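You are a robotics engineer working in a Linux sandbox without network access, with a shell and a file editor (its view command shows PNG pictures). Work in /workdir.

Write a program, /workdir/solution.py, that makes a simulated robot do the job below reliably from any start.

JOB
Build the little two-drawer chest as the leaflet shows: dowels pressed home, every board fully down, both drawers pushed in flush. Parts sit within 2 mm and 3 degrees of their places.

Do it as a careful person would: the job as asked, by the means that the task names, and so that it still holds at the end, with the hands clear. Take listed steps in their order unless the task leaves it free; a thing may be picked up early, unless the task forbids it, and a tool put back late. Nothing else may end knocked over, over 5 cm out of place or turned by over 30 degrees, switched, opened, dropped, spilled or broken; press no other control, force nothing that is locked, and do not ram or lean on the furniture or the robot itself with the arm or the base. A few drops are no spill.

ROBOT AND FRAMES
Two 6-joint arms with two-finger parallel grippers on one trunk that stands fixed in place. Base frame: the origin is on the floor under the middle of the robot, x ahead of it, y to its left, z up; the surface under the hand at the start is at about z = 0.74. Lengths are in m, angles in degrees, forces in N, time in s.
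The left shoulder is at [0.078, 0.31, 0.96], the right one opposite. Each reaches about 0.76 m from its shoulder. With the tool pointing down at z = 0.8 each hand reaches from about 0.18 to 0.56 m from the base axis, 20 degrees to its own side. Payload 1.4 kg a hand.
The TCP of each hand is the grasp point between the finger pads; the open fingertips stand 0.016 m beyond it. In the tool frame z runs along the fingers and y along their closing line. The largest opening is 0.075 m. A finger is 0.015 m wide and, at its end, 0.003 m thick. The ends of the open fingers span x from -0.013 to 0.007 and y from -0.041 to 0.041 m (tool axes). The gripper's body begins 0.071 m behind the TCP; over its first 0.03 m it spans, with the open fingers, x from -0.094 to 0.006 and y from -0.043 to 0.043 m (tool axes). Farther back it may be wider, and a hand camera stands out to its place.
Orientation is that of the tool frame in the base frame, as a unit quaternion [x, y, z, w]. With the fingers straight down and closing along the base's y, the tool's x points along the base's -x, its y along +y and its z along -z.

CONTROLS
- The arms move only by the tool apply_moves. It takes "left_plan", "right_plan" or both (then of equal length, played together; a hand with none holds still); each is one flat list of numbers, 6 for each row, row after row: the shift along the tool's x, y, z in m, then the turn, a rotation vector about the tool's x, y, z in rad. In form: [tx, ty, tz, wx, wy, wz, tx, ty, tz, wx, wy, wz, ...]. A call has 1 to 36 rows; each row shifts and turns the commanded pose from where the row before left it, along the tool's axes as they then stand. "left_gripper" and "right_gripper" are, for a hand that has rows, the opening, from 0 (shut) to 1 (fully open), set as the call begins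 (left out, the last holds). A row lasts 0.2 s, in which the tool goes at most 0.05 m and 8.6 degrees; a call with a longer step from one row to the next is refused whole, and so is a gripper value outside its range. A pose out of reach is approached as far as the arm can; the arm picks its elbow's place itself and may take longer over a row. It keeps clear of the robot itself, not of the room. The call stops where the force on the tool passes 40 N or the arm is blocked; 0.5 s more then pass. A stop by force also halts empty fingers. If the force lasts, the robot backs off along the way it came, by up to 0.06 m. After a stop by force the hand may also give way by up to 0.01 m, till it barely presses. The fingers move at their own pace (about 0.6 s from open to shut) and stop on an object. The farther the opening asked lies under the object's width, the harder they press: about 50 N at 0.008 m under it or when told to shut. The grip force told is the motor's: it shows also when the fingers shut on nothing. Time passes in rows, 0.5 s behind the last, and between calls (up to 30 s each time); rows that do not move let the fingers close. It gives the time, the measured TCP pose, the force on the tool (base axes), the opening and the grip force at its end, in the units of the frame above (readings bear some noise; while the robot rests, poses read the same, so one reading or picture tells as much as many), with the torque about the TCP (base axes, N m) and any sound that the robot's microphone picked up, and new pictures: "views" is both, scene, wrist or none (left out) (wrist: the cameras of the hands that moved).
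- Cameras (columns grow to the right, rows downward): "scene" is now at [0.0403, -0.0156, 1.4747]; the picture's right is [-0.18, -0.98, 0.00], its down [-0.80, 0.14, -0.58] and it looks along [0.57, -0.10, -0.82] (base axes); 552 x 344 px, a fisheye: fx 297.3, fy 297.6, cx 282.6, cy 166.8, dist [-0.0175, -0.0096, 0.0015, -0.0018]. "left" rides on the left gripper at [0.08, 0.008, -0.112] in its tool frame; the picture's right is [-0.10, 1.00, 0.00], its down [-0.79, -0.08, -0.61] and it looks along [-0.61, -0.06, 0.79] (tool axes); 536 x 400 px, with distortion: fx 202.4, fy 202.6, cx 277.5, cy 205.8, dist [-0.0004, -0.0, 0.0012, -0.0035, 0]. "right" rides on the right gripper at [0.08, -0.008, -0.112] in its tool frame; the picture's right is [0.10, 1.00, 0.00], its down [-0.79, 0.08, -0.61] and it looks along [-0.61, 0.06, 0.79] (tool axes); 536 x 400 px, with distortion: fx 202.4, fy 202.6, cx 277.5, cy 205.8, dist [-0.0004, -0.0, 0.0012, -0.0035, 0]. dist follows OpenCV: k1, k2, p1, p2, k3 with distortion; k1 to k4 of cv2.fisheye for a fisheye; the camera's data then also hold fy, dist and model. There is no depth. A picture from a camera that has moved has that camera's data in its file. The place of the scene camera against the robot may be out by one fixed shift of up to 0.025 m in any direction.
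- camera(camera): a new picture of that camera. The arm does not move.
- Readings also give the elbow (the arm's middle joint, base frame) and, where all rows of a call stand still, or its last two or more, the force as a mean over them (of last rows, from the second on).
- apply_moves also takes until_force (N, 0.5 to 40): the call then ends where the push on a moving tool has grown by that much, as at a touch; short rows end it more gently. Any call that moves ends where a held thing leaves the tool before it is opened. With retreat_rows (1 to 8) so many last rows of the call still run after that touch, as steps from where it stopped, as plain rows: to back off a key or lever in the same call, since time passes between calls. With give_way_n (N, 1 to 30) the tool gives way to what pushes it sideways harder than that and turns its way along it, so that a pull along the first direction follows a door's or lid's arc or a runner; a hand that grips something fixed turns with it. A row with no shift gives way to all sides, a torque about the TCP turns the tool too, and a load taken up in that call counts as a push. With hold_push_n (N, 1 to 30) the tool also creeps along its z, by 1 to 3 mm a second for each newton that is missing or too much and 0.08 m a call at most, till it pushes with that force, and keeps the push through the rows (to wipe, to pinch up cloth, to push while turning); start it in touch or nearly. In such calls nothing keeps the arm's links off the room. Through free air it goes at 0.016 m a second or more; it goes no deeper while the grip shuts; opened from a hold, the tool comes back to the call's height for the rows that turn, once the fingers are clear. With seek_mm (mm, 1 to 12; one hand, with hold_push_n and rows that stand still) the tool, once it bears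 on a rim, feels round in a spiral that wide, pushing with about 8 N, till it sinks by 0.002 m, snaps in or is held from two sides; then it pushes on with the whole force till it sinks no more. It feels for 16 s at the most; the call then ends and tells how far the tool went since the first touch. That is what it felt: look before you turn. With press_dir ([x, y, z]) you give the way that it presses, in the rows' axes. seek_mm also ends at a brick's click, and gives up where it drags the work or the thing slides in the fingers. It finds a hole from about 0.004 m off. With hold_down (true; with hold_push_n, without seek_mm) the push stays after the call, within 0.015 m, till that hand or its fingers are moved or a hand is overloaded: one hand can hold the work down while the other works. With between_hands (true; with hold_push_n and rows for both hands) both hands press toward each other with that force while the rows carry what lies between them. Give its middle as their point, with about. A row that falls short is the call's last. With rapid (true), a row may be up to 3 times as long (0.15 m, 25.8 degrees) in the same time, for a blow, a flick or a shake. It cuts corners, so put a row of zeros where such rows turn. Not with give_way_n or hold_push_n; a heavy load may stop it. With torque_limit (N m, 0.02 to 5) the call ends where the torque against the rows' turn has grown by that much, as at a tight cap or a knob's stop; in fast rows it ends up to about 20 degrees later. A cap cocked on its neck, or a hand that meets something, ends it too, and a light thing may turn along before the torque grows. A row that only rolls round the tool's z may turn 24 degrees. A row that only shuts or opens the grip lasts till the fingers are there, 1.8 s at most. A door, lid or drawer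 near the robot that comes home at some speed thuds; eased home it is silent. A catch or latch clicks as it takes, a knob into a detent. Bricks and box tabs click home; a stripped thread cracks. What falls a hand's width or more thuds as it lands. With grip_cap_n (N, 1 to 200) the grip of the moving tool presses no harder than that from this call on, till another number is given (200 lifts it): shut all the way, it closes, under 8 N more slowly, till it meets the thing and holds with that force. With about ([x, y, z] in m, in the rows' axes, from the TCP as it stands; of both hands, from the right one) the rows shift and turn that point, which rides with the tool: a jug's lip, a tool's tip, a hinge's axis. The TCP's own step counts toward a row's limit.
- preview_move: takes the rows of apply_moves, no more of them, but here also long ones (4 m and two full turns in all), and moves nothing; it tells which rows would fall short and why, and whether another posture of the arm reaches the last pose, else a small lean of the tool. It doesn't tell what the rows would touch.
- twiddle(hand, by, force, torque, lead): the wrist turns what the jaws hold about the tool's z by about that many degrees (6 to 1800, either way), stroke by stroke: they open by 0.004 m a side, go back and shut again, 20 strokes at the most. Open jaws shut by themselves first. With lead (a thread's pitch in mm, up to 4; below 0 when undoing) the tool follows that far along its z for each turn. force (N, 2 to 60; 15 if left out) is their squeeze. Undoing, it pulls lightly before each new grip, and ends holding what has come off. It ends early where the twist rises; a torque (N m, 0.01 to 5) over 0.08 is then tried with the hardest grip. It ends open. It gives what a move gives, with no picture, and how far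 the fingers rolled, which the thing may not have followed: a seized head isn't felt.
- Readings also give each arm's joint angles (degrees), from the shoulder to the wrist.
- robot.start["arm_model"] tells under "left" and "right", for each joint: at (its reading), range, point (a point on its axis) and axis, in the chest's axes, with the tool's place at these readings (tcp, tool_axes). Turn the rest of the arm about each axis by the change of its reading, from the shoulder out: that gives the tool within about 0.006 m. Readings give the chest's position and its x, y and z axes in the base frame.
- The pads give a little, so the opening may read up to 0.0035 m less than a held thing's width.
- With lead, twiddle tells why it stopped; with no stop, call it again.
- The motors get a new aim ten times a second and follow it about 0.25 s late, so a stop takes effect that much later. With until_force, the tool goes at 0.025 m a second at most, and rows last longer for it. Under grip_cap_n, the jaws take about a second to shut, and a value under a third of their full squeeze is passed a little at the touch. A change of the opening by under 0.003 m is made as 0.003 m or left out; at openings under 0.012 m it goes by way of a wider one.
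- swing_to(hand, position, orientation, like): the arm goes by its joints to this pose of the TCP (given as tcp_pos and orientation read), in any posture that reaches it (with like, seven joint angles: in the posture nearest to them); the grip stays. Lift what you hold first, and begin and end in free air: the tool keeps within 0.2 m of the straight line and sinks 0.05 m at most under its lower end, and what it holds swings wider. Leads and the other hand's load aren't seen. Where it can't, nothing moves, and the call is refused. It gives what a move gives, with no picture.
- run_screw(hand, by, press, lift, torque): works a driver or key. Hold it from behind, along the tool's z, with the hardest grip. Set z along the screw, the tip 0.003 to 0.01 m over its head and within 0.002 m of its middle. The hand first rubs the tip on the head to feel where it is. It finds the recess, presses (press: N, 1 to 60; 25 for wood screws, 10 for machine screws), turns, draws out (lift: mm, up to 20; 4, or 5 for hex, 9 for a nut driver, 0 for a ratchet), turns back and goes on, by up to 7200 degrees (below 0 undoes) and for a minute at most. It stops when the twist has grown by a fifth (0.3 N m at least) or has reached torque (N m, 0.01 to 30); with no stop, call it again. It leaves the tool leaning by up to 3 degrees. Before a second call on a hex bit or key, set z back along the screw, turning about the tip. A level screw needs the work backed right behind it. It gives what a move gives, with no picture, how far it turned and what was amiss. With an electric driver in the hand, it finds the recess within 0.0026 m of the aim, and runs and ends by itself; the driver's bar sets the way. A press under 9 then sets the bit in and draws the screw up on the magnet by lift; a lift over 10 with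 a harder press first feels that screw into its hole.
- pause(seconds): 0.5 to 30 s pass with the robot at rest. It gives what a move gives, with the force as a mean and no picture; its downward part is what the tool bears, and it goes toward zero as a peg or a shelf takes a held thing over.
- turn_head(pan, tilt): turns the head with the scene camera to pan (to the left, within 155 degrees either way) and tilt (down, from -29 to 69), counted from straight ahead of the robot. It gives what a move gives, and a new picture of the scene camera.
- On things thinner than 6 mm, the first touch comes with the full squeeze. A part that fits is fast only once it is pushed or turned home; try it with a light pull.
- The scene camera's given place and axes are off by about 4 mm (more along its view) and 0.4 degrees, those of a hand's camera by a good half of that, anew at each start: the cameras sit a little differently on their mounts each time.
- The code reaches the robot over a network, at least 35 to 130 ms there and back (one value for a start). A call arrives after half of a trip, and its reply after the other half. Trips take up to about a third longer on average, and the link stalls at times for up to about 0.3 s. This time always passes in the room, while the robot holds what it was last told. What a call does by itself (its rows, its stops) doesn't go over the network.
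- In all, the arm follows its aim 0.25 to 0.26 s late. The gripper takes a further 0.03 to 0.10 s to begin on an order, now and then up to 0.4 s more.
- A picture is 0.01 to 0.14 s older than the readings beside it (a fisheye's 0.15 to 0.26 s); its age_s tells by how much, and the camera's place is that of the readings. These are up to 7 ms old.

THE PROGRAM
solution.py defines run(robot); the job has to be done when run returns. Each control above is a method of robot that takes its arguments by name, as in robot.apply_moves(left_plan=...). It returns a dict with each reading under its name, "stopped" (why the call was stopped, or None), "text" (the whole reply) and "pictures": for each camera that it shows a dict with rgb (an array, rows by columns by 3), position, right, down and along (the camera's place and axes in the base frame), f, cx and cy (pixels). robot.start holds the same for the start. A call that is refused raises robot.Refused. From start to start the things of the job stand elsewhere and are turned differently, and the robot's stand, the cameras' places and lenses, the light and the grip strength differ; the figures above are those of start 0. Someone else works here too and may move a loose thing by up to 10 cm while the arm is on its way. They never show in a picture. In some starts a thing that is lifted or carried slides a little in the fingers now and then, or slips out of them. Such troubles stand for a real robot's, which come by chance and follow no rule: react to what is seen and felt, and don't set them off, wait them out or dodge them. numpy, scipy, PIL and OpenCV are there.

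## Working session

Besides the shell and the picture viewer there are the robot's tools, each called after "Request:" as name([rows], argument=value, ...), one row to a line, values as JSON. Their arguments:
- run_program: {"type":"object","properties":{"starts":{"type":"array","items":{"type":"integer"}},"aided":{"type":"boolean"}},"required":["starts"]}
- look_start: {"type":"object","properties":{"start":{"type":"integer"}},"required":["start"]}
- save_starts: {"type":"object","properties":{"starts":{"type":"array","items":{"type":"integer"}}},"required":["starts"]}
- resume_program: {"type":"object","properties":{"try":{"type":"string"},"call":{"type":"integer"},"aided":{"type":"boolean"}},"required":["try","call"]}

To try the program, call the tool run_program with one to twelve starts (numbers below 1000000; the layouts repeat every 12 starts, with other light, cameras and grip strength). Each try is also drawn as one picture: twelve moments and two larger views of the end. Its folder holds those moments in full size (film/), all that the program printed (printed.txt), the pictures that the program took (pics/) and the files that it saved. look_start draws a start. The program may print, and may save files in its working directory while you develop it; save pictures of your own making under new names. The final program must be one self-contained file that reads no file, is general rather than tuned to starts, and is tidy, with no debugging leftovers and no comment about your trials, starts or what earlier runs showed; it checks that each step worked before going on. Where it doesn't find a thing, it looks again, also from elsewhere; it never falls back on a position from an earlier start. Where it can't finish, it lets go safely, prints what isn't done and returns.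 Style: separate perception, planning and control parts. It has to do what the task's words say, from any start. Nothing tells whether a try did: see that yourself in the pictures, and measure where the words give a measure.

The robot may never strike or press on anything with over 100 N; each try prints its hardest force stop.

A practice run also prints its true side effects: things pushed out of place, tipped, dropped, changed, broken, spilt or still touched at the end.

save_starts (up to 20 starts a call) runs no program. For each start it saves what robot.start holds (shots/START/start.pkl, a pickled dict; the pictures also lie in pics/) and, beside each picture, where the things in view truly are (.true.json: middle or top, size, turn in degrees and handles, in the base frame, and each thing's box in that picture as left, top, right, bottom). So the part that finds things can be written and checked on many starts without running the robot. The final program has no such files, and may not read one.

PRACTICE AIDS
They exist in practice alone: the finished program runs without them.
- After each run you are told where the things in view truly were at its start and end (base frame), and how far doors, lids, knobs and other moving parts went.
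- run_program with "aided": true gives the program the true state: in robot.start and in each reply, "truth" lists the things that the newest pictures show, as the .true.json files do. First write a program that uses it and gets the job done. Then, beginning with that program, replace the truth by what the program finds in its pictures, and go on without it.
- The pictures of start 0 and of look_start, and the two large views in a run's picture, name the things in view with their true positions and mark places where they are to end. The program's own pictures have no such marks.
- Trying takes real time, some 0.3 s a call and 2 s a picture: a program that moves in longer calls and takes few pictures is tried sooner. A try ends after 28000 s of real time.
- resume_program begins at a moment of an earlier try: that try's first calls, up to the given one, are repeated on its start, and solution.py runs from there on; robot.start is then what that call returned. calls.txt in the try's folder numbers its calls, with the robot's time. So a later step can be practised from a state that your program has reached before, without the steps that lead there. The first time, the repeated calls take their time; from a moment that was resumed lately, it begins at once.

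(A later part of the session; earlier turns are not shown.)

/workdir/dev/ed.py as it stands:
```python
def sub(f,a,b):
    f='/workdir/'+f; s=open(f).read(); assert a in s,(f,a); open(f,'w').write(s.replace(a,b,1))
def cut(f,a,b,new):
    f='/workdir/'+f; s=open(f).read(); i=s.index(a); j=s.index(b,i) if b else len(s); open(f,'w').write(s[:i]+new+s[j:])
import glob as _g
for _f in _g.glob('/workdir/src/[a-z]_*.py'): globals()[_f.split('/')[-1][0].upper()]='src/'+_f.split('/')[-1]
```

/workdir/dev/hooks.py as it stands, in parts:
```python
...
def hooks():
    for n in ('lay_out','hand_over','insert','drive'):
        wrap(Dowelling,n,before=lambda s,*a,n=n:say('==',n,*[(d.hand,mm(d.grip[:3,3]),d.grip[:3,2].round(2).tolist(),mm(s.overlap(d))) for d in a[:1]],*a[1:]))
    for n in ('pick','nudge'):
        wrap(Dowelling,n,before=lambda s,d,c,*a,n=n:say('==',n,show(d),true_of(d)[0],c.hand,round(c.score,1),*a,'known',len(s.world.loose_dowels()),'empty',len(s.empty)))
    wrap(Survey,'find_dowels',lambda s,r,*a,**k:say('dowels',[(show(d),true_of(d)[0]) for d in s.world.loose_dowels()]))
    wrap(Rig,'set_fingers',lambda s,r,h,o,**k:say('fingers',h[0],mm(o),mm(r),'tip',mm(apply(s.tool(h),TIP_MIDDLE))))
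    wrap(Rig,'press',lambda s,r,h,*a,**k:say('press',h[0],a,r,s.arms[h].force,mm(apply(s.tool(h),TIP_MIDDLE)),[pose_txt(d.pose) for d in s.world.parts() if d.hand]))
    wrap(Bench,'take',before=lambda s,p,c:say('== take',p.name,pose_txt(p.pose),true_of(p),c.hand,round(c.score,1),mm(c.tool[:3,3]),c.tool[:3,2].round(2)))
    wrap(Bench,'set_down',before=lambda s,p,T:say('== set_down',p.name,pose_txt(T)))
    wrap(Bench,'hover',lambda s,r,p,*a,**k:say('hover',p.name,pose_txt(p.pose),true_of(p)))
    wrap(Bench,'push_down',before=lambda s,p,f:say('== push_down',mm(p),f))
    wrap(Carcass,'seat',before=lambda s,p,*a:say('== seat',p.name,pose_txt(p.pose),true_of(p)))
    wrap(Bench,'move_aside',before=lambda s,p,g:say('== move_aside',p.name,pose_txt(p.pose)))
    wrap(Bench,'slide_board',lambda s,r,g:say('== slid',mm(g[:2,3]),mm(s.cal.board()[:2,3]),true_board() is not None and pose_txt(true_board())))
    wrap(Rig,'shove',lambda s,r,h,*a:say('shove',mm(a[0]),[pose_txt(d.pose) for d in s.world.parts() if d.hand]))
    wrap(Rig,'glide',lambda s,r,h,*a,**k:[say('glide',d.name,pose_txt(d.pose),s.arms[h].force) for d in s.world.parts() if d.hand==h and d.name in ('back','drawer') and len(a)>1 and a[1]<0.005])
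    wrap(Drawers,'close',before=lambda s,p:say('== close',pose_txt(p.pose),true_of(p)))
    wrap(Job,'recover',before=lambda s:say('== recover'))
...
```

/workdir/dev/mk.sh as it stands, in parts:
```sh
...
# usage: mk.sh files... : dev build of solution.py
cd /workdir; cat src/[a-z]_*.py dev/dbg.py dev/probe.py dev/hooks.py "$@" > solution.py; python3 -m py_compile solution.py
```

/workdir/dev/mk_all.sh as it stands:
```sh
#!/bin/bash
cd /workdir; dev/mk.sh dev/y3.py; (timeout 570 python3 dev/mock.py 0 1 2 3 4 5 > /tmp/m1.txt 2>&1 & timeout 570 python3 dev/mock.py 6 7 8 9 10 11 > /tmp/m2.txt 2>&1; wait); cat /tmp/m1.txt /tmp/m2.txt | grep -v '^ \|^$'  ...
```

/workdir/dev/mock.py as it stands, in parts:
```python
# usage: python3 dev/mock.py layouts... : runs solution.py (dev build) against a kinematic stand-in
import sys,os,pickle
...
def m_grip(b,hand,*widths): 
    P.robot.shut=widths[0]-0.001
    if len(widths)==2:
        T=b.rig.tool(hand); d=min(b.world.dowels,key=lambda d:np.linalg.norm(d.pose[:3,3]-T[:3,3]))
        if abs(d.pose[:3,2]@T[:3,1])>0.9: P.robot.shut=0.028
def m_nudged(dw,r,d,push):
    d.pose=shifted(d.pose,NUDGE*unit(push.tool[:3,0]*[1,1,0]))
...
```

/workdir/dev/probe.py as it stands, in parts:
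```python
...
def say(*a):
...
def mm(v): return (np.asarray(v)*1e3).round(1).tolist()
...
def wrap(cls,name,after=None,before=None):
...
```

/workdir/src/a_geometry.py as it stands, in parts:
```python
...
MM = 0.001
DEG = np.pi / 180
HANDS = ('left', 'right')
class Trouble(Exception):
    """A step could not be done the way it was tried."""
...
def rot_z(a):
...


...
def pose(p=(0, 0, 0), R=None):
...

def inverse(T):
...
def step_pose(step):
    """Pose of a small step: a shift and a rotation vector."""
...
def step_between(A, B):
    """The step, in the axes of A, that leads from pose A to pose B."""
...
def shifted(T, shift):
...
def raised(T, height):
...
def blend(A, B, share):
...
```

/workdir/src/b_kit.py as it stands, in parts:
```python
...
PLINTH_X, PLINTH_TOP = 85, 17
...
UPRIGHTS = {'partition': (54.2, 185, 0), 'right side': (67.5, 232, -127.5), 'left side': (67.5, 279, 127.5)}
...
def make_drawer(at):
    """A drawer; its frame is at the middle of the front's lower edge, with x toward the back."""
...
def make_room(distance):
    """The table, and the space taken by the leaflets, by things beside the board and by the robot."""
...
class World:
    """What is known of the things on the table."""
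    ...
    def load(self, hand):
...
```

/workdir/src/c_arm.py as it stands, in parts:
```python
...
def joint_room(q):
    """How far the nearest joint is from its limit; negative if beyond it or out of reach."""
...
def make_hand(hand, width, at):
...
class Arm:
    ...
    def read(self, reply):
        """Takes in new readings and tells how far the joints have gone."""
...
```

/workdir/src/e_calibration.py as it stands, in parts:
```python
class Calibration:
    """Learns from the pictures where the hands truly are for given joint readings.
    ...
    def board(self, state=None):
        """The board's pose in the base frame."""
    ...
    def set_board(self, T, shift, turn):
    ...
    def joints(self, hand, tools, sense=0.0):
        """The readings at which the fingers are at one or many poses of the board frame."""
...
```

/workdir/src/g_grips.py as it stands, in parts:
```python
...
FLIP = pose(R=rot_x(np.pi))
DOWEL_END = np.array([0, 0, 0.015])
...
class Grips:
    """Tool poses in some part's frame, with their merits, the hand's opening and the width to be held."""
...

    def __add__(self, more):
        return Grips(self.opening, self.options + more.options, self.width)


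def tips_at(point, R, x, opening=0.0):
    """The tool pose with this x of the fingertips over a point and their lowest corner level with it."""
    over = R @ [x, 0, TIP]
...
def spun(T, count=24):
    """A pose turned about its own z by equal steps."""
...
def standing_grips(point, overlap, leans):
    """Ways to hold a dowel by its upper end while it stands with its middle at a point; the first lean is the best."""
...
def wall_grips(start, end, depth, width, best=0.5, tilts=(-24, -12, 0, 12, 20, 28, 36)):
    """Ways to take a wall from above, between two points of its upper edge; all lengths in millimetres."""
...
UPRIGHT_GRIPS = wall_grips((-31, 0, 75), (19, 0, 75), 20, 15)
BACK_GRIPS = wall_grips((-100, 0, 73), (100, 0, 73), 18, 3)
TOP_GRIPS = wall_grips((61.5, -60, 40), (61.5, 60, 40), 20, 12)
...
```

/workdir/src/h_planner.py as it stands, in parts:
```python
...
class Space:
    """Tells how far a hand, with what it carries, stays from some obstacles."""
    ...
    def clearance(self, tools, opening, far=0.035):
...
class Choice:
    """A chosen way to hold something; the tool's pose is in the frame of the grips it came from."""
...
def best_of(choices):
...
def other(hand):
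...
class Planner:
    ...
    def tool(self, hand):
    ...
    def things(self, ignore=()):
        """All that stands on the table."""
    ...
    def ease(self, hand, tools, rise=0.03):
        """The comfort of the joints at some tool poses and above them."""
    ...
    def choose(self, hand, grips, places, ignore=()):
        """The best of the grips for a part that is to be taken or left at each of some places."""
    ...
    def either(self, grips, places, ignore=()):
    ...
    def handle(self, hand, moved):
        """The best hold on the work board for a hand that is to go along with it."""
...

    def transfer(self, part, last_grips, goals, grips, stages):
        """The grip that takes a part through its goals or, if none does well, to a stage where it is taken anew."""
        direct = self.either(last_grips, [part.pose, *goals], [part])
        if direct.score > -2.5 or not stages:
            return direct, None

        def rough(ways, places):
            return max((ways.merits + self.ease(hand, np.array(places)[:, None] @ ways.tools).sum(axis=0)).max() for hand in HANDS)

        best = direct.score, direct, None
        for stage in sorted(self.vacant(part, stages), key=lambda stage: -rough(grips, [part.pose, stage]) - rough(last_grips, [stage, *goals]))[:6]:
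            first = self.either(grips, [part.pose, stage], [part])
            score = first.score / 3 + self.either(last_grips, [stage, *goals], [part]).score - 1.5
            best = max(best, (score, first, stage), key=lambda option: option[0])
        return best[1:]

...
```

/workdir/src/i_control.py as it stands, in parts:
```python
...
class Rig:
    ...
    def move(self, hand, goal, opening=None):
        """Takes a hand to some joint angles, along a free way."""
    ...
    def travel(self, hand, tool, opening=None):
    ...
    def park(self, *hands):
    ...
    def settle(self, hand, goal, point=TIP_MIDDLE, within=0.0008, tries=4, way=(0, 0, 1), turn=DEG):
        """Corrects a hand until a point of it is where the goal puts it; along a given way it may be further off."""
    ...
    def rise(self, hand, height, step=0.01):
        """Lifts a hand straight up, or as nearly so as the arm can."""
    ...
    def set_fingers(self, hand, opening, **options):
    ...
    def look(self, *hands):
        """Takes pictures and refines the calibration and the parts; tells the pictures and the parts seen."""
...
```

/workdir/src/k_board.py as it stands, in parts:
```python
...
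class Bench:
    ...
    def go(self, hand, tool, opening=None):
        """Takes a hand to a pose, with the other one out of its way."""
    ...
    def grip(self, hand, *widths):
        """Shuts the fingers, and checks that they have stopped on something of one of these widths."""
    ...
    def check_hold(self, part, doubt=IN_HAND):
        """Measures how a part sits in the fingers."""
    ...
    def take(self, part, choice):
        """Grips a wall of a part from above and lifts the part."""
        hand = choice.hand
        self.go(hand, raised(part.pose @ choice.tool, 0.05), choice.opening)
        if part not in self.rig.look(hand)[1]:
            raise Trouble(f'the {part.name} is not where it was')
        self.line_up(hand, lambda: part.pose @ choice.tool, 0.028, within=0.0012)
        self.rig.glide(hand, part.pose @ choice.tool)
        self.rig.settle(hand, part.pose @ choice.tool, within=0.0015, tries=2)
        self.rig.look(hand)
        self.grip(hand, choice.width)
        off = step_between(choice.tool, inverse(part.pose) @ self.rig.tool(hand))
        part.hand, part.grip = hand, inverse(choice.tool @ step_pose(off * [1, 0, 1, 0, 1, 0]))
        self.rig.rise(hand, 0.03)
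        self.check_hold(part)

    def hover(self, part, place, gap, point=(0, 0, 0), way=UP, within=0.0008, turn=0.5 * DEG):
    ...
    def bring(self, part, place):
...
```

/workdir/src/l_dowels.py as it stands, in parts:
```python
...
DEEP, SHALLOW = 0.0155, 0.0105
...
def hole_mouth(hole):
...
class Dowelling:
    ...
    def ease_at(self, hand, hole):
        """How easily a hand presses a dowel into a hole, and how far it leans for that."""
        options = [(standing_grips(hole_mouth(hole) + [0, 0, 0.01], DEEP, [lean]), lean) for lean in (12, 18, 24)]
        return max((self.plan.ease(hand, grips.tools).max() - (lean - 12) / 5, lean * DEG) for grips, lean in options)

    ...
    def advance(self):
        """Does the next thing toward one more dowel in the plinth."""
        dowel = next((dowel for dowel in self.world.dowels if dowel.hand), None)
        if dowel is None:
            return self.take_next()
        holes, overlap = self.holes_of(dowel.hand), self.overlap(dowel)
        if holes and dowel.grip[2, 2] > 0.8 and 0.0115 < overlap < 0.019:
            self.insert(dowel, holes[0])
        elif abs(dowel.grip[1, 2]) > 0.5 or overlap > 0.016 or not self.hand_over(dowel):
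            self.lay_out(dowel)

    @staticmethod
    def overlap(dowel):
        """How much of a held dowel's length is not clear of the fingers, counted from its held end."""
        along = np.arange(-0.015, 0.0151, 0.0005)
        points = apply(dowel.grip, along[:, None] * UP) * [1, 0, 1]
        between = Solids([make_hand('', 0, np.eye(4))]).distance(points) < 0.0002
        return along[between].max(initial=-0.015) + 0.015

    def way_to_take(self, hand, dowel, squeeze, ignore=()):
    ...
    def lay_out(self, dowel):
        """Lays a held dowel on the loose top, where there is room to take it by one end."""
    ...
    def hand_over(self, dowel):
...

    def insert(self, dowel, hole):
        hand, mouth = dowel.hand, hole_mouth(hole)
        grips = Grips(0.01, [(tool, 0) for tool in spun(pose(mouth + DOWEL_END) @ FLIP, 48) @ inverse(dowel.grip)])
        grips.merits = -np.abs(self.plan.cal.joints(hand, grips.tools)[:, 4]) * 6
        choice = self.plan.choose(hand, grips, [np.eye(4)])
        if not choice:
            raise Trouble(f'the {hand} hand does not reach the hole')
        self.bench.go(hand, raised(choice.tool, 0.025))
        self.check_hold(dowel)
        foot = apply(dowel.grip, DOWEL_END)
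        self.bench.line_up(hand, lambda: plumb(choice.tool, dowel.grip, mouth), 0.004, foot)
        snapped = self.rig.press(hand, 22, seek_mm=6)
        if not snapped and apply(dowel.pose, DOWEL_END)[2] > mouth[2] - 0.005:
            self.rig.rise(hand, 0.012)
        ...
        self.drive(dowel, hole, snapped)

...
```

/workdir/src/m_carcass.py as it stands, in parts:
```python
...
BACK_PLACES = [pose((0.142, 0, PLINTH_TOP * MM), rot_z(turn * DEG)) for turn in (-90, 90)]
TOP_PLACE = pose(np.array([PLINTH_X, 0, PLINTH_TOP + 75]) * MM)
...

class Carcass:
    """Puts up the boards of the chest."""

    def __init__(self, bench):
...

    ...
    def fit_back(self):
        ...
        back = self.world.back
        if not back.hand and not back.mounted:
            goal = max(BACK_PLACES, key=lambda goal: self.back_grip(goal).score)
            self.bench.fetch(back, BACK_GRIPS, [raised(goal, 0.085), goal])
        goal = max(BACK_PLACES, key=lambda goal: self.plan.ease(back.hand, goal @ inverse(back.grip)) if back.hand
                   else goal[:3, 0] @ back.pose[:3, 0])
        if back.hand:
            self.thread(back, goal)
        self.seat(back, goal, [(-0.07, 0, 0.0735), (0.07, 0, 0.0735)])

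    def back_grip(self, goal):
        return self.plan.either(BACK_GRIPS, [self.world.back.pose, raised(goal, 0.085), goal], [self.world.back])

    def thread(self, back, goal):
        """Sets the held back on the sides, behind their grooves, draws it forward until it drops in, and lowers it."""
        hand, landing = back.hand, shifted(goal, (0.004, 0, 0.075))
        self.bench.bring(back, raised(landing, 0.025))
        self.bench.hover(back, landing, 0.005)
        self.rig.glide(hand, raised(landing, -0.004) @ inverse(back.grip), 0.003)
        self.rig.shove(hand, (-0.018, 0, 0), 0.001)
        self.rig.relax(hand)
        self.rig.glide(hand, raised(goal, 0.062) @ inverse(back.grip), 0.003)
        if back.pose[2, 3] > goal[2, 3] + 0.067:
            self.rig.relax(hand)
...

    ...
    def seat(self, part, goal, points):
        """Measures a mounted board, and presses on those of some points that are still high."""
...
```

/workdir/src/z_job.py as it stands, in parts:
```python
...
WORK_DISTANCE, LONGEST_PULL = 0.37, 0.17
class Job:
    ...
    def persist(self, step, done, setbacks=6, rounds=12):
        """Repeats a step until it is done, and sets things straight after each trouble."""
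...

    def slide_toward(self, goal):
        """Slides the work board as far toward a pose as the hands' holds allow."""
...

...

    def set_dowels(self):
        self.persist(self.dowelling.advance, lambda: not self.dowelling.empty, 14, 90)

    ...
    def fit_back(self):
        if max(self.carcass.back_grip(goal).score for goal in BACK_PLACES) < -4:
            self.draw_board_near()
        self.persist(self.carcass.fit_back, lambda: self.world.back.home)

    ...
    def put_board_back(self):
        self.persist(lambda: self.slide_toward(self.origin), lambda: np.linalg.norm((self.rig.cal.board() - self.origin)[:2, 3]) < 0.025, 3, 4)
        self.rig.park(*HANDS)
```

```bash
cd /workdir; cat dev/probe.py | cut -c1-220; cat src/e_calibration.py
```

```text
import types,traceback
def register():
    m=types.ModuleType(Part.__module__); m.__dict__.update(globals()); sys.modules[Part.__module__]=m
def strip(r):
    o=dict(r); o.pop('text',None)
    if 'pictures' in o: o['pictures']={c:{k:v for k,v in p.items() if k!='rgb'} for c,p in o['pictures'].items()}
    return o
LOGF=None
def say(*a):
    global LOGF
    LOGF=LOGF or open('log.txt','a'); print(f'[{P.n} {P.t:.0f}s]',*a,file=LOGF,flush=True)
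class Probe:
    def __init__(s,robot): s.robot=robot; s.start=robot.start; s.Refused=robot.Refused; s.n=0; s.t=0; s.log=[('start',{},strip(s.start))]; s.truth={}; s.note(s.start); s.looks=0
    def note(s,r):
        s.t=r.get('t',s.t)
        if 'truth' in r: s.truth=r['truth']
    def __getattr__(s,name):
        if name.startswith('__'): raise AttributeError(name)
        def f(**k):
            s.n+=1; r=getattr(s.robot,name)(**k); s.log.append((name,k,strip(r))); s.note(r)
            odd={a:b for a,b in r.items() if a=='heard' or ' hand' in a or 'went since' in a or (a=='stopped' and b)}
            if odd: say('  !',odd)
            return r
        return f
class Pk(pickle.Pickler):
    def persistent_id(s,o): return 'robot' if isinstance(o,Probe) else None
class Un(pickle.Unpickler):
    def persistent_id(s,o): return None
    def persistent_load(s,i): return P
def keep(job,name):
    register(); f=open(name+'.ck','wb'); Pk(f).dump((job,P.n)); f.close(); say('checkpoint',name)
def load(name):
    register(); job,P.n=Un(open('/workdir/runs/'+name+'.ck','rb')).load(); return job
def mm(v): return (np.asarray(v)*1e3).round(1).tolist()
def true_board():
    tb=[t for t in P.truth if 'plinth' in t['name']]
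    if tb: P.B=pose([tb[0]['centre'][0],tb[0]['centre'][1],0.749],rot_z((tb[0]['yaw']+90)*DEG))@pose([-0.085,0,0])
    return P.__dict__.get('B')
def true_of(part):
    B=true_board(); key=part.name.split()[-1]; ts=[t for t in P.truth if key in t['name']]
    if B is None or not ts: return None,
    cs=[apply(inverse(B),t['centre']) for t in ts]; i=int(np.argmin([np.linalg.norm(c-part.pose[:3,3]) for c in cs]))
    return mm(cs[i]),round(ts[i]['yaw']-heading(B)/DEG+90,1),ts[i]['tilt']
def wrap(cls,name,after=None,before=None):
    f=getattr(cls,name)
    def g(self,*a,**k):
        if before: before(self,*a,**k)
        r=f(self,*a,**k)
        if after: after(self,r,*a,**k)
        return r
    setattr(cls,name,g)
def after_look(rig,r,*hands):
    os.makedirs('ov',exist_ok=True)
    for p in r[0]:
        cv2.imwrite(f'ov/{P.n:04d}_{p.hand[0]}.jpg',overlay(p,2,txt=f'{P.n} {p.hand}'),[1,88])
    c=r[0][0].counts; tr=[(int((p.outline.trust>0.4).sum()),len(p.outline.trust)) for p in r[0]]
    say('look',''.join(h[0] for h in hands),tr,'unseen',[(p.name,c[p]) for p in c if c[p][0]>=10 and p not in r[1]],*[('held',c[p],mm(p.grip[:3,3]),p.grip[:3,2].round(2).tolist()) for p in c if p.hand])
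def after_settle(rig,r,hand,goal,point=TIP_MIDDLE,*a,**k): say('settle',hand[0],mm(apply(rig.tool(hand),point)-apply(goal,point)))
def trouble_init(self,*a): Exception.__init__(self,*a); say('TROUBLE',*a)
def instrument(robot):
    global P
    P=Probe(robot); wrap(Rig,'look',after_look); wrap(Rig,'settle',after_settle); Trouble.__init__=trouble_init
    return P
def finish():
    pickle.dump(P.log,open('log.pkl','wb')); print('calls',P.n,'t',P.t,'cpu',round(time.process_time()))


class Calibration:
    """Learns from the pictures where the hands truly are for given joint readings.

    A Kalman filter holds the board's pose in the base frame and, for each arm, a shift and a
    tilt of its base, joint offsets, sag, play, the camera's seat and a slowly changing rest.
    """

    BOARD = 4
    ARM = 35
    REST = np.r_[[0.15 * DEG] * 6, [0.4 * MM] * 3]
    PRIOR = np.r_[[12 * MM] * 3, [0.4 * DEG] * 2, np.array([1, 2, 2, 3, 2.5, 3.5]) * DEG, [0.7 * DEG] * 3,
                  [0.06 * DEG] * 6, [1.5 * MM] * 3, [0.2 * DEG] * 3, REST]
    PLAY = np.array([-0.03, -0.09, 0, -0.05, -0.1, -0.13]) * DEG
    NOISE = spread(0.15, 0.15, 0.15, 0.05, 0.05, 0.05)

    def __init__(self, seats):
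        self.seat = seats
        self.fingers = {hand: inverse(seats[hand]) for hand in HANDS}
        self.state = np.zeros(self.BOARD + 2 * self.ARM)
        self.cov = np.diag(np.square(np.r_[np.zeros(self.BOARD), self.PRIOR, self.PRIOR]))

    def span(self, hand):
        first = self.BOARD + self.ARM * HANDS.index(hand)
        return slice(first, first + self.ARM)

    def board(self, state=None):
        """The board's pose in the base frame."""
        state = self.state if state is None else state
        return pose(state[:3], rot_z(state[3]))

    def set_board(self, T, shift, turn):
        self.state[:self.BOARD] = *T[:3, 3], heading(T)
        self.doubt_board(shift, turn, lift=shift / 2)

    def doubt_board(self, shift, turn, lift=0.0):
        self.cov[:self.BOARD, :self.BOARD] += np.diag(np.square([shift, shift, lift, turn]))

    def terms(self, hand, state):
        """Board frame from the arm's own frame, and the camera's seat on the tool."""
        a = state[self.span(hand)]
        base = pose(SHOULDER[hand] + a[:3] + a[32:], rot_about([a[3], a[4], 0])) @ pose(-SHOULDER[hand])
        return inverse(self.board(state)) @ base, self.seat[hand] @ step_pose(a[20:26])

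    def offsets(self, hand, q, sense, state):
        a = state[self.span(hand)]
        upper, fore, tool = np.sin([q[..., 1], q[..., 1] + q[..., 2] - FOREARM_BEND, q[..., 1:4].sum(axis=-1)])
        sag = np.stack([0 * upper, a[11] * (upper + fore), a[12] * fore, a[13] * tool, 0 * upper, 0 * upper], axis=-1)
        return a[5:11] + sag + (self.PLAY + a[14:20]) * sense + a[26:32]

    def camera(self, hand, q, sense, state=None):
        state = self.state if state is None else state
        frame, seat = self.terms(hand, state)
        true = q + self.offsets(hand, q, sense, state)
        return frame @ (forward(true, hand) if true.ndim == 1 else np.array([forward(t, hand) for t in true])) @ seat

    def tool(self, hand, q, sense=0.0):
        """True pose of the fingers in the board frame, at one or many sets of readings."""
        return self.camera(hand, q, sense) @ self.fingers[hand]

    def joints(self, hand, tools, sense=0.0):
        """The readings at which the fingers are at one or many poses of the board frame."""
        frame, seat = self.terms(hand, self.state)
        true = backward(inverse(frame) @ tools @ inverse(seat @ self.fingers[hand]), hand)
        return true - self.offsets(hand, true - self.state[self.span(hand)][5:11], sense, self.state)

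    def travelled(self, hand, angle):
        """The unexplained rest of the error fades and is renewed as the joints travel."""
        rest = np.arange(len(self.state))[self.span(hand)][26:]
        keep = np.exp(-0.04 - angle / (25 * DEG))
        self.state[rest] *= keep
        self.cov[rest] *= keep
        self.cov[:, rest] *= keep
        self.cov[rest, rest] += (1 - keep ** 2) * self.REST ** 2

    def expect(self, hand, q, sense):
        """The camera's pose, its covariance, and how it depends on the state."""
        T = self.camera(hand, q, sense)
        H = np.zeros((6, len(self.state)))
        back = inverse(T)
        for i in np.r_[:self.BOARD, self.span(hand)]:
            state = self.state.copy()
            state[i] += 1e-6
            D = back @ self.camera(hand, q, sense, state)
            H[:, i] = np.array([D[0, 3], D[1, 3], D[2, 3], D[2, 1], D[0, 2], D[1, 0]]) / 1e-6
        return T, H @ self.cov @ H.T + self.NOISE, H

    def learn(self, hand, q, sense, picture):
        """Takes in a camera pose that was fitted with the expected one as its prior."""
        T, S, H = self.expect(hand, q, sense)
        gain = self.cov @ H.T @ np.linalg.inv(S)
        self.state += gain @ step_between(T, picture.pose)
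        self.state += gain @ step_between(self.camera(hand, q, sense), picture.pose) * (np.trace(S[3:, 3:]) > DEG ** 2)
        values, vectors = np.linalg.eigh(S - picture.cov)
        self.cov -= gain @ (vectors * np.maximum(values, 0)) @ vectors.T @ gain.T
        self.cov = (self.cov + self.cov.T) / 2
```

```bash
cd /workdir; ls -ld --time-style=full-iso runs/024* runs/023* | cut -c30-; for d in runs/024*; do echo $d $(stat -c %y $d/log.txt | cut -c12-19) $(tail -1 $d/log.txt | cut -c1-60); done; cat dev/mock2.py | cut -c1-200
```

```text
 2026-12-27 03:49:19.850337764 +0000 runs/023_start27
 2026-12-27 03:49:43.426338759 +0000 runs/023_start34
 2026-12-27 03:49:18.082337690 +0000 runs/023_start42
 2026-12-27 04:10:39.822391751 +0000 runs/024_start49
 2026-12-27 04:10:43.358391900 +0000 runs/024_start51
 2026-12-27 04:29:52.606440374 +0000 runs/024_start53
 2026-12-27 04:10:26.286391180 +0000 runs/024_start54
 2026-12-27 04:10:21.398390974 +0000 runs/024_start58
 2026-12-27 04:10:30.446391356 +0000 runs/024_start59
runs/024_start49 04:10:33
runs/024_start51 04:10:37
runs/024_start53 04:29:13
runs/024_start54 04:10:19
runs/024_start58 04:10:17
runs/024_start59 04:10:24

def dbg_route(pl,hand,goal,opening):
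    pl.last=(hand,pl.arms[hand].q,goal,opening)
wrap(Planner,'route',before=dbg_route)
_ti=trouble_init
def trouble_init(self,*a):
    _ti(self,*a)
    if 'free way' in a[0]:
        pl=sys._getframe(1).f_locals['self']; f=sys._getframe(1).f_locals
        say('route',f['hand'],(f['start']/DEG).round(),(f['goal']/DEG).round(),'least',f['ends'],mm(pl.cal.tool(f['hand'],f['goal'])[:3,3]),[mm(f['space'].clearance(pl.cal.tool(f['hand'],np.array([q]+
```

```bash
cd /workdir; cat > /tmp/e.py <<'EOF'
exec(open('/workdir/dev/ed.py').read())
sub(G,"BACK_GRIPS = wall_grips((-100, 0, 73), (100, 0, 73), 18, 3)","BACK_GRIPS = wall_grips((-100, 0, 73), (100, 0, 73), 18, 3, tilts=(-12, 0, 12, 20, 28, 34, 40))")
sub(G,"""    def __add__(self, more):
        return Grips(self.opening, self.options + more.options, self.width)
""","""    def __add__(self, more):
        return Grips(self.opening, self.options + more.options, self.width)

    def only(self, wanted):
        return Grips(self.opening, list(itertools.compress(self.options, wanted)), self.width)
""")
sub(H,"""    def transfer(self, part,""","""    def relay(self, part, grips, goals):
        \"\"\"Two grips for a long part: one to take it up, and one for the other hand to take it through its goals.\"\"\"
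        last = self.either(grips, goals, [part])
        if not last:
            return Choice(), Choice()
        apart = Space([make_hand(last.hand, grips.opening, last.tool)]).clearance(grips.tools, grips.opening) > 0.015
        facing = np.einsum('ij,ij->i', grips.tools[:, :3, 0], grips.tools[:, :3, 3] - last.tool[:3, 3]) > 0
        return (self.choose(other(last.hand), grips.only(apart & facing), [part.pose], [part]) if np.any(apart & facing) else Choice()), last

    def rendezvous(self, part, choice):
        \"\"\"Where a held part is best offered to the other hand, upright.\"\"\"
        draws = self.random.uniform([-0.15, -0.25, 0.04, -np.pi], [0.15, 0.25, 0.16, np.pi], (4000, 4))
        places = np.array([pose(draw[:3], rot_z(draw[3])) for draw in draws])
        giving, taking = places @ inverse(part.grip), places @ choice.tool
        rooms = [joint_room(self.cal.joints(hand, tools))
                 for hand, tools in ((part.hand, giving), (choice.hand, taking), (choice.hand, raised(taking, 0.05)))]
        giver, taker = Space(self.things(), part), Space(self.things())
        for i in np.argsort(-np.min(rooms, axis=0))[:300]:
            if min(room[i] for room in rooms) > 0 and min(giver.clearance(giving[i], 0.01), taker.clearance(taking[i], 0.02)) > 0.02:
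                return places[i]
        raise Trouble(f'the hands find no place to pass the {part.name}')

    def transfer(self, part,""")
sub(K,"""        self.grip(hand, choice.width)
        off = step_between(choice.tool, inverse(part.pose) @ self.rig.tool(hand))
        part.hand, part.grip = hand, inverse(choice.tool @ step_pose(off * [1, 0, 1, 0, 1, 0]))
        self.rig.rise(hand, 0.03)
        self.check_hold(part)
""","""        self.pinch(part, choice)
        self.rig.rise(hand, 0.03)
        self.check_hold(part)

    def pinch(self, part, choice):
        \"\"\"Shuts the fingers on a wall, which draws it in line with them.\"\"\"
        self.grip(choice.hand, choice.width)
        off = step_between(choice.tool, inverse(part.pose) @ self.rig.tool(choice.hand))
        part.hand, part.grip = choice.hand, inverse(choice.tool @ step_pose(off * [1, 0, 1, 0, 1, 0]))

    def pass_on(self, part, choice):
        \"\"\"Has the other hand take a held wall from above.\"\"\"
        giver, taker = part.hand, choice.hand
        self.bring(part, self.plan.rendezvous(part, choice))
        self.rig.travel(taker, raised(part.pose @ choice.tool, 0.05), choice.opening + 0.006)
        for gap in (0.028, 0.028, 0):
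            self.rig.look(*HANDS)
            self.rig.settle(taker, raised(part.pose @ choice.tool, gap), within=0.0015, tries=3)
        self.pinch(part, choice)
        self.rig.set_fingers(giver, choice.opening + 0.006)
        self.rig.rise(giver, 0.04)
        self.rig.park(giver)
        self.check_hold(part)
""")
cut(M,"""        if not back.hand and not back.mounted:
            goal = max(BACK_PLACES""","""    def thread(self""",'''        if not back.hand and not back.mounted:
            self.take_back(back)
        goal = max(BACK_PLACES, key=lambda goal: self.plan.ease(back.hand, back_way(goal) @ inverse(back.grip), 0.01).sum() if back.hand
                   else goal[:3, 0] @ back.pose[:3, 0])
        if back.hand:
            self.thread(back, goal)
        self.seat(back, goal, [(-0.07, 0, 0.0735), (0.07, 0, 0.0735)])

    def take_back(self, back):
        """Takes up the back with the hand that is to fit it, or with the other one, which passes it on."""
        direct = best_of([self.plan.either(BACK_GRIPS, [back.pose, *back_way(goal)], [back]) for goal in BACK_PLACES])
        first, last = max((self.plan.relay(back, BACK_GRIPS, back_way(goal)) for goal in BACK_PLACES),
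                          key=lambda pair: pair[0].score / 4 + pair[1].score)
        if first and first.score / 4 + last.score - 1 > direct.score:
            self.bench.take(back, first)
            self.bench.pass_on(back, last)
        elif direct:
            self.bench.take(back, direct)
        else:
            raise Trouble('no hand can bring the back to its place')

''')
sub(M,"""

class Carcass:""","""

def back_way(goal):
    return np.array([raised(goal, 0.075), goal])


class Carcass:""")
sub(M,"self.bench.bring(back, raised(landing, 0.025))","self.bench.bring(back, raised(landing, 0.02))")
sub(L,"""        options = [(standing_grips(hole_mouth(hole) + [0, 0, 0.01], DEEP, [lean]), lean) for lean in (12, 18, 24)]""",
"""        options = [(standing_grips(hole_mouth(hole) + [0, 0, 0.022], DEEP, [lean]), lean) for lean in (12, 18, 24)]""")
cut(L,"""        if holes and dowel.grip[2, 2] > 0.8""","""    @staticmethod""",'''        upright = dowel.grip[2, 2] > 0.8 and 0.0115 < overlap < 0.019
        for hole in holes if upright else ():
            choice = self.way_to_insert(dowel, hole)
            if choice.score > -7:
                return self.insert(dowel, hole, choice)
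        if abs(dowel.grip[1, 2]) > 0.5 or overlap > 0.016 or not self.hand_over(dowel):
            self.lay_out(dowel)
        return None

''')
cut(L,"""    def insert(self, dowel, hole):""","""        self.bench.go(hand, raised(choice.tool, 0.025))""",'''    def way_to_insert(self, dowel, hole):
        grips = Grips(0.01, [(tool, 0) for tool in spun(pose(hole_mouth(hole) + DOWEL_END) @ FLIP, 48) @ inverse(dowel.grip)])
        grips.merits = -np.abs(self.plan.cal.joints(dowel.hand, grips.tools)[:, 4]) * 6
        return self.plan.choose(dowel.hand, grips, [np.eye(4)])

    def insert(self, dowel, hole, choice):
        hand, mouth = dowel.hand, hole_mouth(hole)
''')
cut(Z,"""    def slide_toward(self, goal):""","""    def set_dowels""",'''    def next_stop(self, goal):
        """The pose nearest to a goal to which the hands can slide the work board with one hold; None if that is hardly a move."""
        here = self.rig.cal.board()
        distance = np.linalg.norm((goal - here)[:2, 3])
        for length in np.arange(distance, 0.014, -0.006):
            place = blend(here, goal, length / distance)
            if all(self.rig.plan.handle(hand, inverse(here) @ place).score > -4 for hand in HANDS):
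                return place
        return None

    def slide_board(self, goal):
        self.persist(lambda: self.bench.slide_board(self.next_stop(goal)), lambda: self.next_stop(goal) is None, 3, 6)

    def draw_board_near(self):
        self.origin = self.rig.cal.board() if self.origin is None else self.origin
        self.slide_board(shifted(self.origin, [-min(self.origin[0, 3] - WORK_DISTANCE, LONGEST_PULL), 0, 0]))

''')
sub(Z,"""        if max(self.carcass.back_grip(goal).score for goal in BACK_PLACES) < -4:
            self.draw_board_near()
""","""        self.draw_board_near()
""")
sub(Z,"""        self.persist(lambda: self.slide_toward(self.origin), lambda: np.linalg.norm((self.rig.cal.board() - self.origin)[:2, 3]) < 0.025, 3, 4)
""","""        self.slide_board(self.origin)
""")
sub('dev/mock.py',"""    if len(widths)==2:
        T=b.rig.tool(hand); d=min(b.world.dowels,key=lambda d:np.linalg.norm(d.pose[:3,3]-T[:3,3]))
        if abs(d.pose[:3,2]@T[:3,1])>0.9: P.robot.shut=0.028
""","""    if len(widths)==2 and abs(P.robot.dowel.pose[:3,2]@b.rig.tool(hand)[:3,1])>0.9: P.robot.shut=0.028
wrap(Dowelling,'clamp',before=lambda s,h,d:setattr(P.robot,'dowel',d))
""")
sub('dev/hooks.py',"*a[1:]))","*a[1:2]))")
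sub('dev/hooks.py',"    wrap(Bench,'set_down'","    wrap(Bench,'pass_on',before=lambda s,p,c:say('== pass_on',p.name,c.hand,round(c.score,1),mm(c.tool[:3,3]),c.tool[:3,2].round(2)))\n    wrap(Bench,'set_down'")
EOF
python3 /tmp/e.py; dev/mk_all.sh
```

```text
layout 0: near 29 51; dow 649 1081; up 752 1225; FAILED fit_back ack(back)
Trouble: no hand can bring the back to its place
calls 782 t 1258.9999999999966 cpu 34
layout 1: near 38 61; dow 607 989; up 716 1140; fit_back 789 1254; top_on 826 1307; drw 985 1578; board_back 1015 1636; calls 1015 t 1636.199999999999 cpu 34
layout 2: near 28 49; FAILED dow ce
Trouble: no loose dowel can be taken
calls 525 t 835.1999999999962 cpu 16
layout 3: near 28 47; dow 584 942; up 691 1091; fit_back 761 1208; top_on 796 1255; drw 923 1482; board_back 950 1536; calls 950 t 1536.3999999999946 cpu 26
layout 4: near 28 48; dow 602 1008; up 710 1158; fit_back 784 1281; top_on 821 1329; drw 986 1619; board_back 1016 1679; calls 1016 t 1678.5999999999979 cpu 35
layout 5: near 28 49; dow 557 893; up 662 1040; fit_back 735 1155; top_on 771 1207; drw 909 1433; board_back 936 1488; calls 936 t 1487.9999999999968 cpu 26
layout 6: near 28 48; dow 594 963; up 725 1154; FAILED fit_back ack(back)
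Trouble: no hand can bring the back to its place
calls 779 t 1218.1999999999928 cpu 28
layout 7: near 28 48; dow 658 1061; up 762 1206; fit_back 835 1321; top_on 871 1374; drw 1033 1648; board_back 1063 1707; calls 1063 t 1707.1999999999998 cpu 40
layout 8: near 28 50; dow 594 955; up 730 1154; fit_back 803 1268; top_on 841 1327; drw 971 1550; board_back 1001 1608; calls 1001 t 1607.7999999999956 cpu 30
layout 9: near 28 49; dow 594 953; up 703 1104; fit_back 776 1218; top_on 812 1270; drw 973 1545; board_back 1003 1603; calls 1003 t 1602.9999999999977 cpu 34
layout 10: near 28 47; dow 512 811; up 647 1016; fit_back 719 1129; top_on 757 1189; drw 890 1402; board_back 915 1453; calls 915 t 1452.9999999999952 cpu 23
layout 11: near 29 52; dow 622 1041; up 758 1246; fit_back 823 1355; top_on 861 1415; drw 1008 1659; board_back 1034 1713; calls 1034 t 1712.9999999999973 cpu 33
```

```bash
cd /workdir; for i in 0 1 3 4 5 6 7 8 9 10 11; do echo "L$i"; grep -E "== slid|== take back|pass_on|TROUBLE" /tmp/mock$i/log.txt | cut -c1-170 | sed 's/(\[.*\]) (None,)//' | head -8; done
```

```text
L0
[29 51s] == slid [412.0, 15.0] [413.6, 16.9] ([535.0, 15.0, 749.0], [0.0, 0.0, 0.0])
[752 1225s] TROUBLE no hand can bring the back to its place
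[757 1230s] TROUBLE no hand can bring the back to its place
[762 1236s] TROUBLE no hand can bring the back to its place
[767 1242s] TROUBLE no hand can bring the back to its place
[772 1247s] TROUBLE no hand can bring the back to its place
[777 1253s] TROUBLE no hand can bring the back to its place
[782 1259s] TROUBLE no hand can bring the back to its place
L1
[38 61s] == slid [412.0, 100.0] [414.2, 100.6] ([500.0, 100.0, 749.0], [0.0, 0.0, 0.0])
[746 1184s] == slid [382.0, 100.2] [370.6, 98.8] ([500.0, 100.0, 749.0], [0.0, 0.0, 0.0])
[746 1184s] == take back  left -1.7 [-32.5, 0.0, 69.1] [ 0.47  0.   -0.88]
[1013 1627s] == slid [500.0, 100.0] [498.1, 98.7] ([500.0, 100.0, 749.0], [0.0, 0.0, 0.0])
L3
[28 47s] == slid [412.0, 41.0] [414.3, 41.2] ([515.0, 41.0, 749.0], [0.0, 0.0, 0.0])
[717 1131s] == slid [376.0, 41.0] [365.1, 40.1] ([515.0, 41.0, 749.0], [0.0, 0.0, 0.0])
[717 1131s] == take back  left -1.6 [-32.5, 0.0, 69.1] [ 0.47  0.   -0.88]
[948 1527s] == slid [515.0, 41.0] [512.9, 41.8] ([515.0, 41.0, 749.0], [0.0, 0.0, 0.0])
L4
[28 48s] == slid [412.0, 196.5] [414.1, 197.7] ([499.0, 196.5, 749.0], [0.0, 0.0, 1.0])
[740 1204s] == slid [382.0, 196.8] [371.4, 194.9] ([499.0, 196.5, 749.0], [0.0, 0.0, 1.0])
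[740 1204s] == take back  left -2.1 [30.0, 0.0, 69.1] [ 0.47  0.   -0.88]
[1014 1669s] == slid [499.0, 196.5] [497.4, 194.5] ([499.0, 196.5, 749.0], [0.0, 0.0, 1.0])
L5
[28 49s] == slid [412.0, 156.5] [414.2, 157.4] ([512.0, 156.5, 749.0], [0.0, 0.0, -1.0])
[692 1085s] == slid [382.0, 156.7] [371.1, 155.5] ([512.0, 156.5, 749.0], [0.0, 0.0, -1.0])
[692 1085s] == take back  left -2.2 [-33.9, 0.0, 68.3] [ 0.56  0.   -0.83]
[934 1479s] == slid [512.0, 156.5] [509.9, 155.0] ([512.0, 156.5, 749.0], [0.0, 0.0, -1.0])
L6
[28 48s] == slid [412.0, -45.0] [414.2, -45.5] ([503.1, -45.0, 749.0], [0.0, 0.0, -2.0])
[755 1197s] == slid [382.0, -45.2] [370.2, -44.8] ([503.1, -45.0, 749.0], [0.0, 0.0, -2.0])
[755 1197s] TROUBLE no hand can bring the back to its place
[759 1200s] TROUBLE no hand can bring the back to its place
[763 1204s] TROUBLE no hand can bring the back to its place
[767 1207s] TROUBLE no hand can bring the back to its place
[771 1211s] TROUBLE no hand can bring the back to its place
[775 1215s] TROUBLE no hand can bring the back to its place
L7
[28 48s] == slid [412.0, 166.5] [414.2, 167.5] ([486.0, 166.5, 749.0], [0.0, 0.0, 1.0])
[792 1251s] == slid [382.0, 166.8] [371.1, 165.0] ([486.0, 166.5, 749.0], [0.0, 0.0, 1.0])
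[792 1251s] == take back  left -1.9 [-33.9, 0.0, 68.3] [ 0.56  0.   -0.83]
[1061 1698s] == slid [486.0, 166.5] [484.7, 164.7] ([486.0, 166.5, 749.0], [0.0, 0.0, 1.0])
L8
[28 50s] == slid [412.0, -10.5] [414.2, -10.2] ([515.0, -10.5, 749.0], [0.0, 0.0, -1.0])
[213 344s] TROUBLE the left hand finds no free way
[760 1197s] == slid [382.0, -10.4] [370.3, -10.4] ([515.0, -10.5, 749.0], [0.0, 0.0, -1.0])
[760 1197s] == take back  left -2.5 [-33.9, 0.0, 68.3] [ 0.56  0.   -0.83]
[999 1599s] == slid [515.0, -10.5] [513.0, -9.5] ([515.0, -10.5, 749.0], [0.0, 0.0, -1.0])
L9
[28 49s] == slid [412.0, 100.0] [414.2, 100.6] ([500.0, 100.0, 749.0], [0.0, 0.0, 0.0])
[733 1148s] == slid [382.0, 100.2] [370.6, 98.7] ([500.0, 100.0, 749.0], [0.0, 0.0, 0.0])
[733 1148s] == take back  left -1.7 [-32.5, 0.0, 69.1] [ 0.47  0.   -0.88]
[1001 1594s] == slid [500.0, 100.0] [498.1, 98.7] ([500.0, 100.0, 749.0], [0.0, 0.0, 0.0])
L10
[28 47s] == slid [412.0, -50.0] [414.2, -50.5] ([500.0, -50.0, 749.0], [0.0, 0.0, 0.0])
[677 1059s] == slid [382.0, -50.1] [370.2, -49.7] ([500.0, -50.0, 749.0], [0.0, 0.0, 0.0])
[677 1059s] == take back  left -3.1 [-35.3, 0.0, 67.3] [ 0.64  0.   -0.77]
[913 1444s] == slid [500.0, -50.0] [498.4, -49.6] ([500.0, -50.0, 749.0], [0.0, 0.0, 0.0])
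L11
[29 52s] == slid [410.0, -50.0] [411.9, -49.6] ([550.0, -50.0, 749.0], [0.0, 0.0, 0.0])
[782 1284s] == slid [380.0, -50.0] [368.7, -49.9] ([550.0, -50.0, 749.0], [0.0, 0.0, 0.0])
[782 1284s] == take back  left -3.2 [-35.3, 0.0, 67.3] [ 0.64  0.   -0.77]
[1032 1704s] == slid [550.0, -50.0] [547.7, -49.6] ([550.0, -50.0, 749.0], [0.0, 0.0, 0.0])
```

```bash
cd /workdir; cat dev/env.py; cat > dev/t36.py <<'EOF'
exec(open('dev/env.py').read())
LAY=pickle.load(open('/tmp/lay.pkl','rb'))
def back_way(goal): return np.array([raised(goal, 0.075), goal])
BACK_PLACES = [pose((0.142, 0, PLINTH_TOP * MM), rot_z(turn * DEG)) for turn in (-90, 90)]
for st in range(12):
  B0,T,A,seats=LAY[st]; out=[]
  def mk(x):
    B=B0.copy(); B[0,3]=x
    cal=Calibration(seats); w=World(); w.room=make_room(x); cal.set_board(B,0,0); pl=Planner(w,cal,None)
    for t in T:
        if 'drawer' in t['name']: w.drawers.append(make_drawer(inverse(B0)@pose([*t['centre'][:2],0.749],rot_z((t['yaw']+90)*DEG))@pose([-0.0495,0,0])))
    for u in w.uprights: u.pose=pose(np.array([85,UPRIGHTS[u.name][2],17])*MM)
    return pl,w
  pl,w=mk(0.414)
  print(st,B0[1,3].round(3),'handles',[[round(pl.handle(h,pose((x-0.414,0,0))).score,1) for x in (0.39,0.38,0.37,0.36)] for h in HANDS],end=' ')
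  for x in (0.375,0.39):
    pl,w=mk(x); b=w.back
    print('|',x,[round(pl.either(BACK_GRIPS,[b.pose,*back_way(g)],[b]).score,1) for g in BACK_PLACES],[[(c.hand or '-')[0]+str(round(c.score,1)) for c in pl.relay(b,BACK_GRIPS,back_way(g))] for g in BACK_PLACES][0],round(pl.either(TOP_GRIPS,[w.top.pose,raised(TOP_PLACE,0.012),TOP_PLACE],[w.top]).score,1),end=' ')
  print()
EOF
python3 dev/t36.py | sed 's/np.float64//g;s/[()]//g'
```

```text
import glob as _g
for _f in sorted(_g.glob('/workdir/src/[a-z]_*.py'))+['/workdir/dev/dbg.py']: exec(compile(open(_f).read(),_f,'exec'))
0 0.015 handles [[-0.0, -0.0, -0.0, -0.0], [-0.7, -3.4, -5.9, -7.5]] | 0.375 [-1.9, -inf] ['--inf', 'l-1.9'] -1.4 | 0.39 [-2.5, -inf] ['--inf', 'l-2.2'] -2.2 
1 0.1 handles [[-0.0, -0.0, -0.0, -0.0], [-0.7, -3.4, -5.9, -7.5]] | 0.375 [-1.9, -3.4] ['--inf', 'l-1.9'] -1.0 | 0.39 [-2.2, -inf] ['--inf', 'l-2.2'] -1.4 
2 0.2 handles [[-0.0, -0.0, -0.0, -0.0], [-0.7, -3.4, -5.9, -7.5]] | 0.375 [-2.3, -4.7] ['--inf', 'l-2.3'] -1.0 | 0.39 [-3.1, -inf] ['--inf', 'l-3.1'] -1.9 
3 0.041 handles [[-0.0, -0.0, -0.0, -0.0], [-0.7, -3.4, -5.9, -7.5]] | 0.375 [-1.9, -5.9] ['--inf', 'l-1.9'] -1.4 | 0.39 [-2.3, -inf] ['--inf', 'l-2.2'] -1.4 
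4 0.197 handles [[-0.0, -0.0, -0.0, -0.0], [-0.7, -3.4, -5.9, -7.5]] | 0.375 [-2.2, -3.6] ['--inf', 'l-2.2'] -0.9 | 0.39 [-2.7, -inf] ['--inf', 'l-2.7'] -1.7 
5 0.156 handles [[-0.0, -0.0, -0.0, -0.0], [-0.9, -3.4, -5.9, -7.5]] | 0.375 [-2.2, -3.6] ['--inf', 'l-2.2'] -1.0 | 0.39 [-2.5, -inf] ['--inf', 'l-2.5'] -1.4 
6 -0.045 handles [[-0.0, -0.0, -0.0, -0.0], [-2.7, -3.4, -5.9, -7.5]] | 0.375 [-51.8, -inf] ['l-142.3', 'r-1.9'] -1.0 | 0.39 [-inf, -inf] ['l-44.8', 'r-1.9'] -1.4 
7 0.167 handles [[-0.0, -0.0, -0.0, -0.0], [-0.9, -3.4, -5.9, -7.5]] | 0.375 [-2.2, -2.8] ['--inf', 'l-2.2'] -0.9 | 0.39 [-2.5, -inf] ['--inf', 'l-2.5'] -1.4 
8 -0.011 handles [[-0.0, -0.0, -0.0, -0.0], [-0.9, -3.4, -5.9, -7.5]] | 0.375 [-2.8, -inf] ['l-105.5', 'r-1.9'] -1.4 | 0.39 [-5.0, -inf] ['l-19.1', 'r-2.2'] -2.0 
9 0.1 handles [[-0.0, -0.0, -0.0, -0.0], [-0.7, -3.4, -5.9, -7.5]] | 0.375 [-1.9, -3.4] ['--inf', 'l-1.9'] -1.0 | 0.39 [-2.2, -inf] ['--inf', 'l-2.2'] -1.4 
10 -0.05 handles [[-0.0, -0.0, -0.0, -0.0], [-0.7, -3.4, -5.9, -7.5]] | 0.375 [-3.8, -inf] ['l-105.6', 'r-1.9'] -1.2 | 0.39 [-inf, -inf] ['l-19.1', 'r-2.2'] -1.4 
11 -0.05 handles [[-0.0, -0.0, -0.0, -0.0], [-0.7, -3.4, -5.9, -7.5]] | 0.375 [-3.8, -inf] ['l-105.6', 'r-1.9'] -1.2 | 0.39 [-inf, -inf] ['l-19.1', 'r-2.2'] -1.4 
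```

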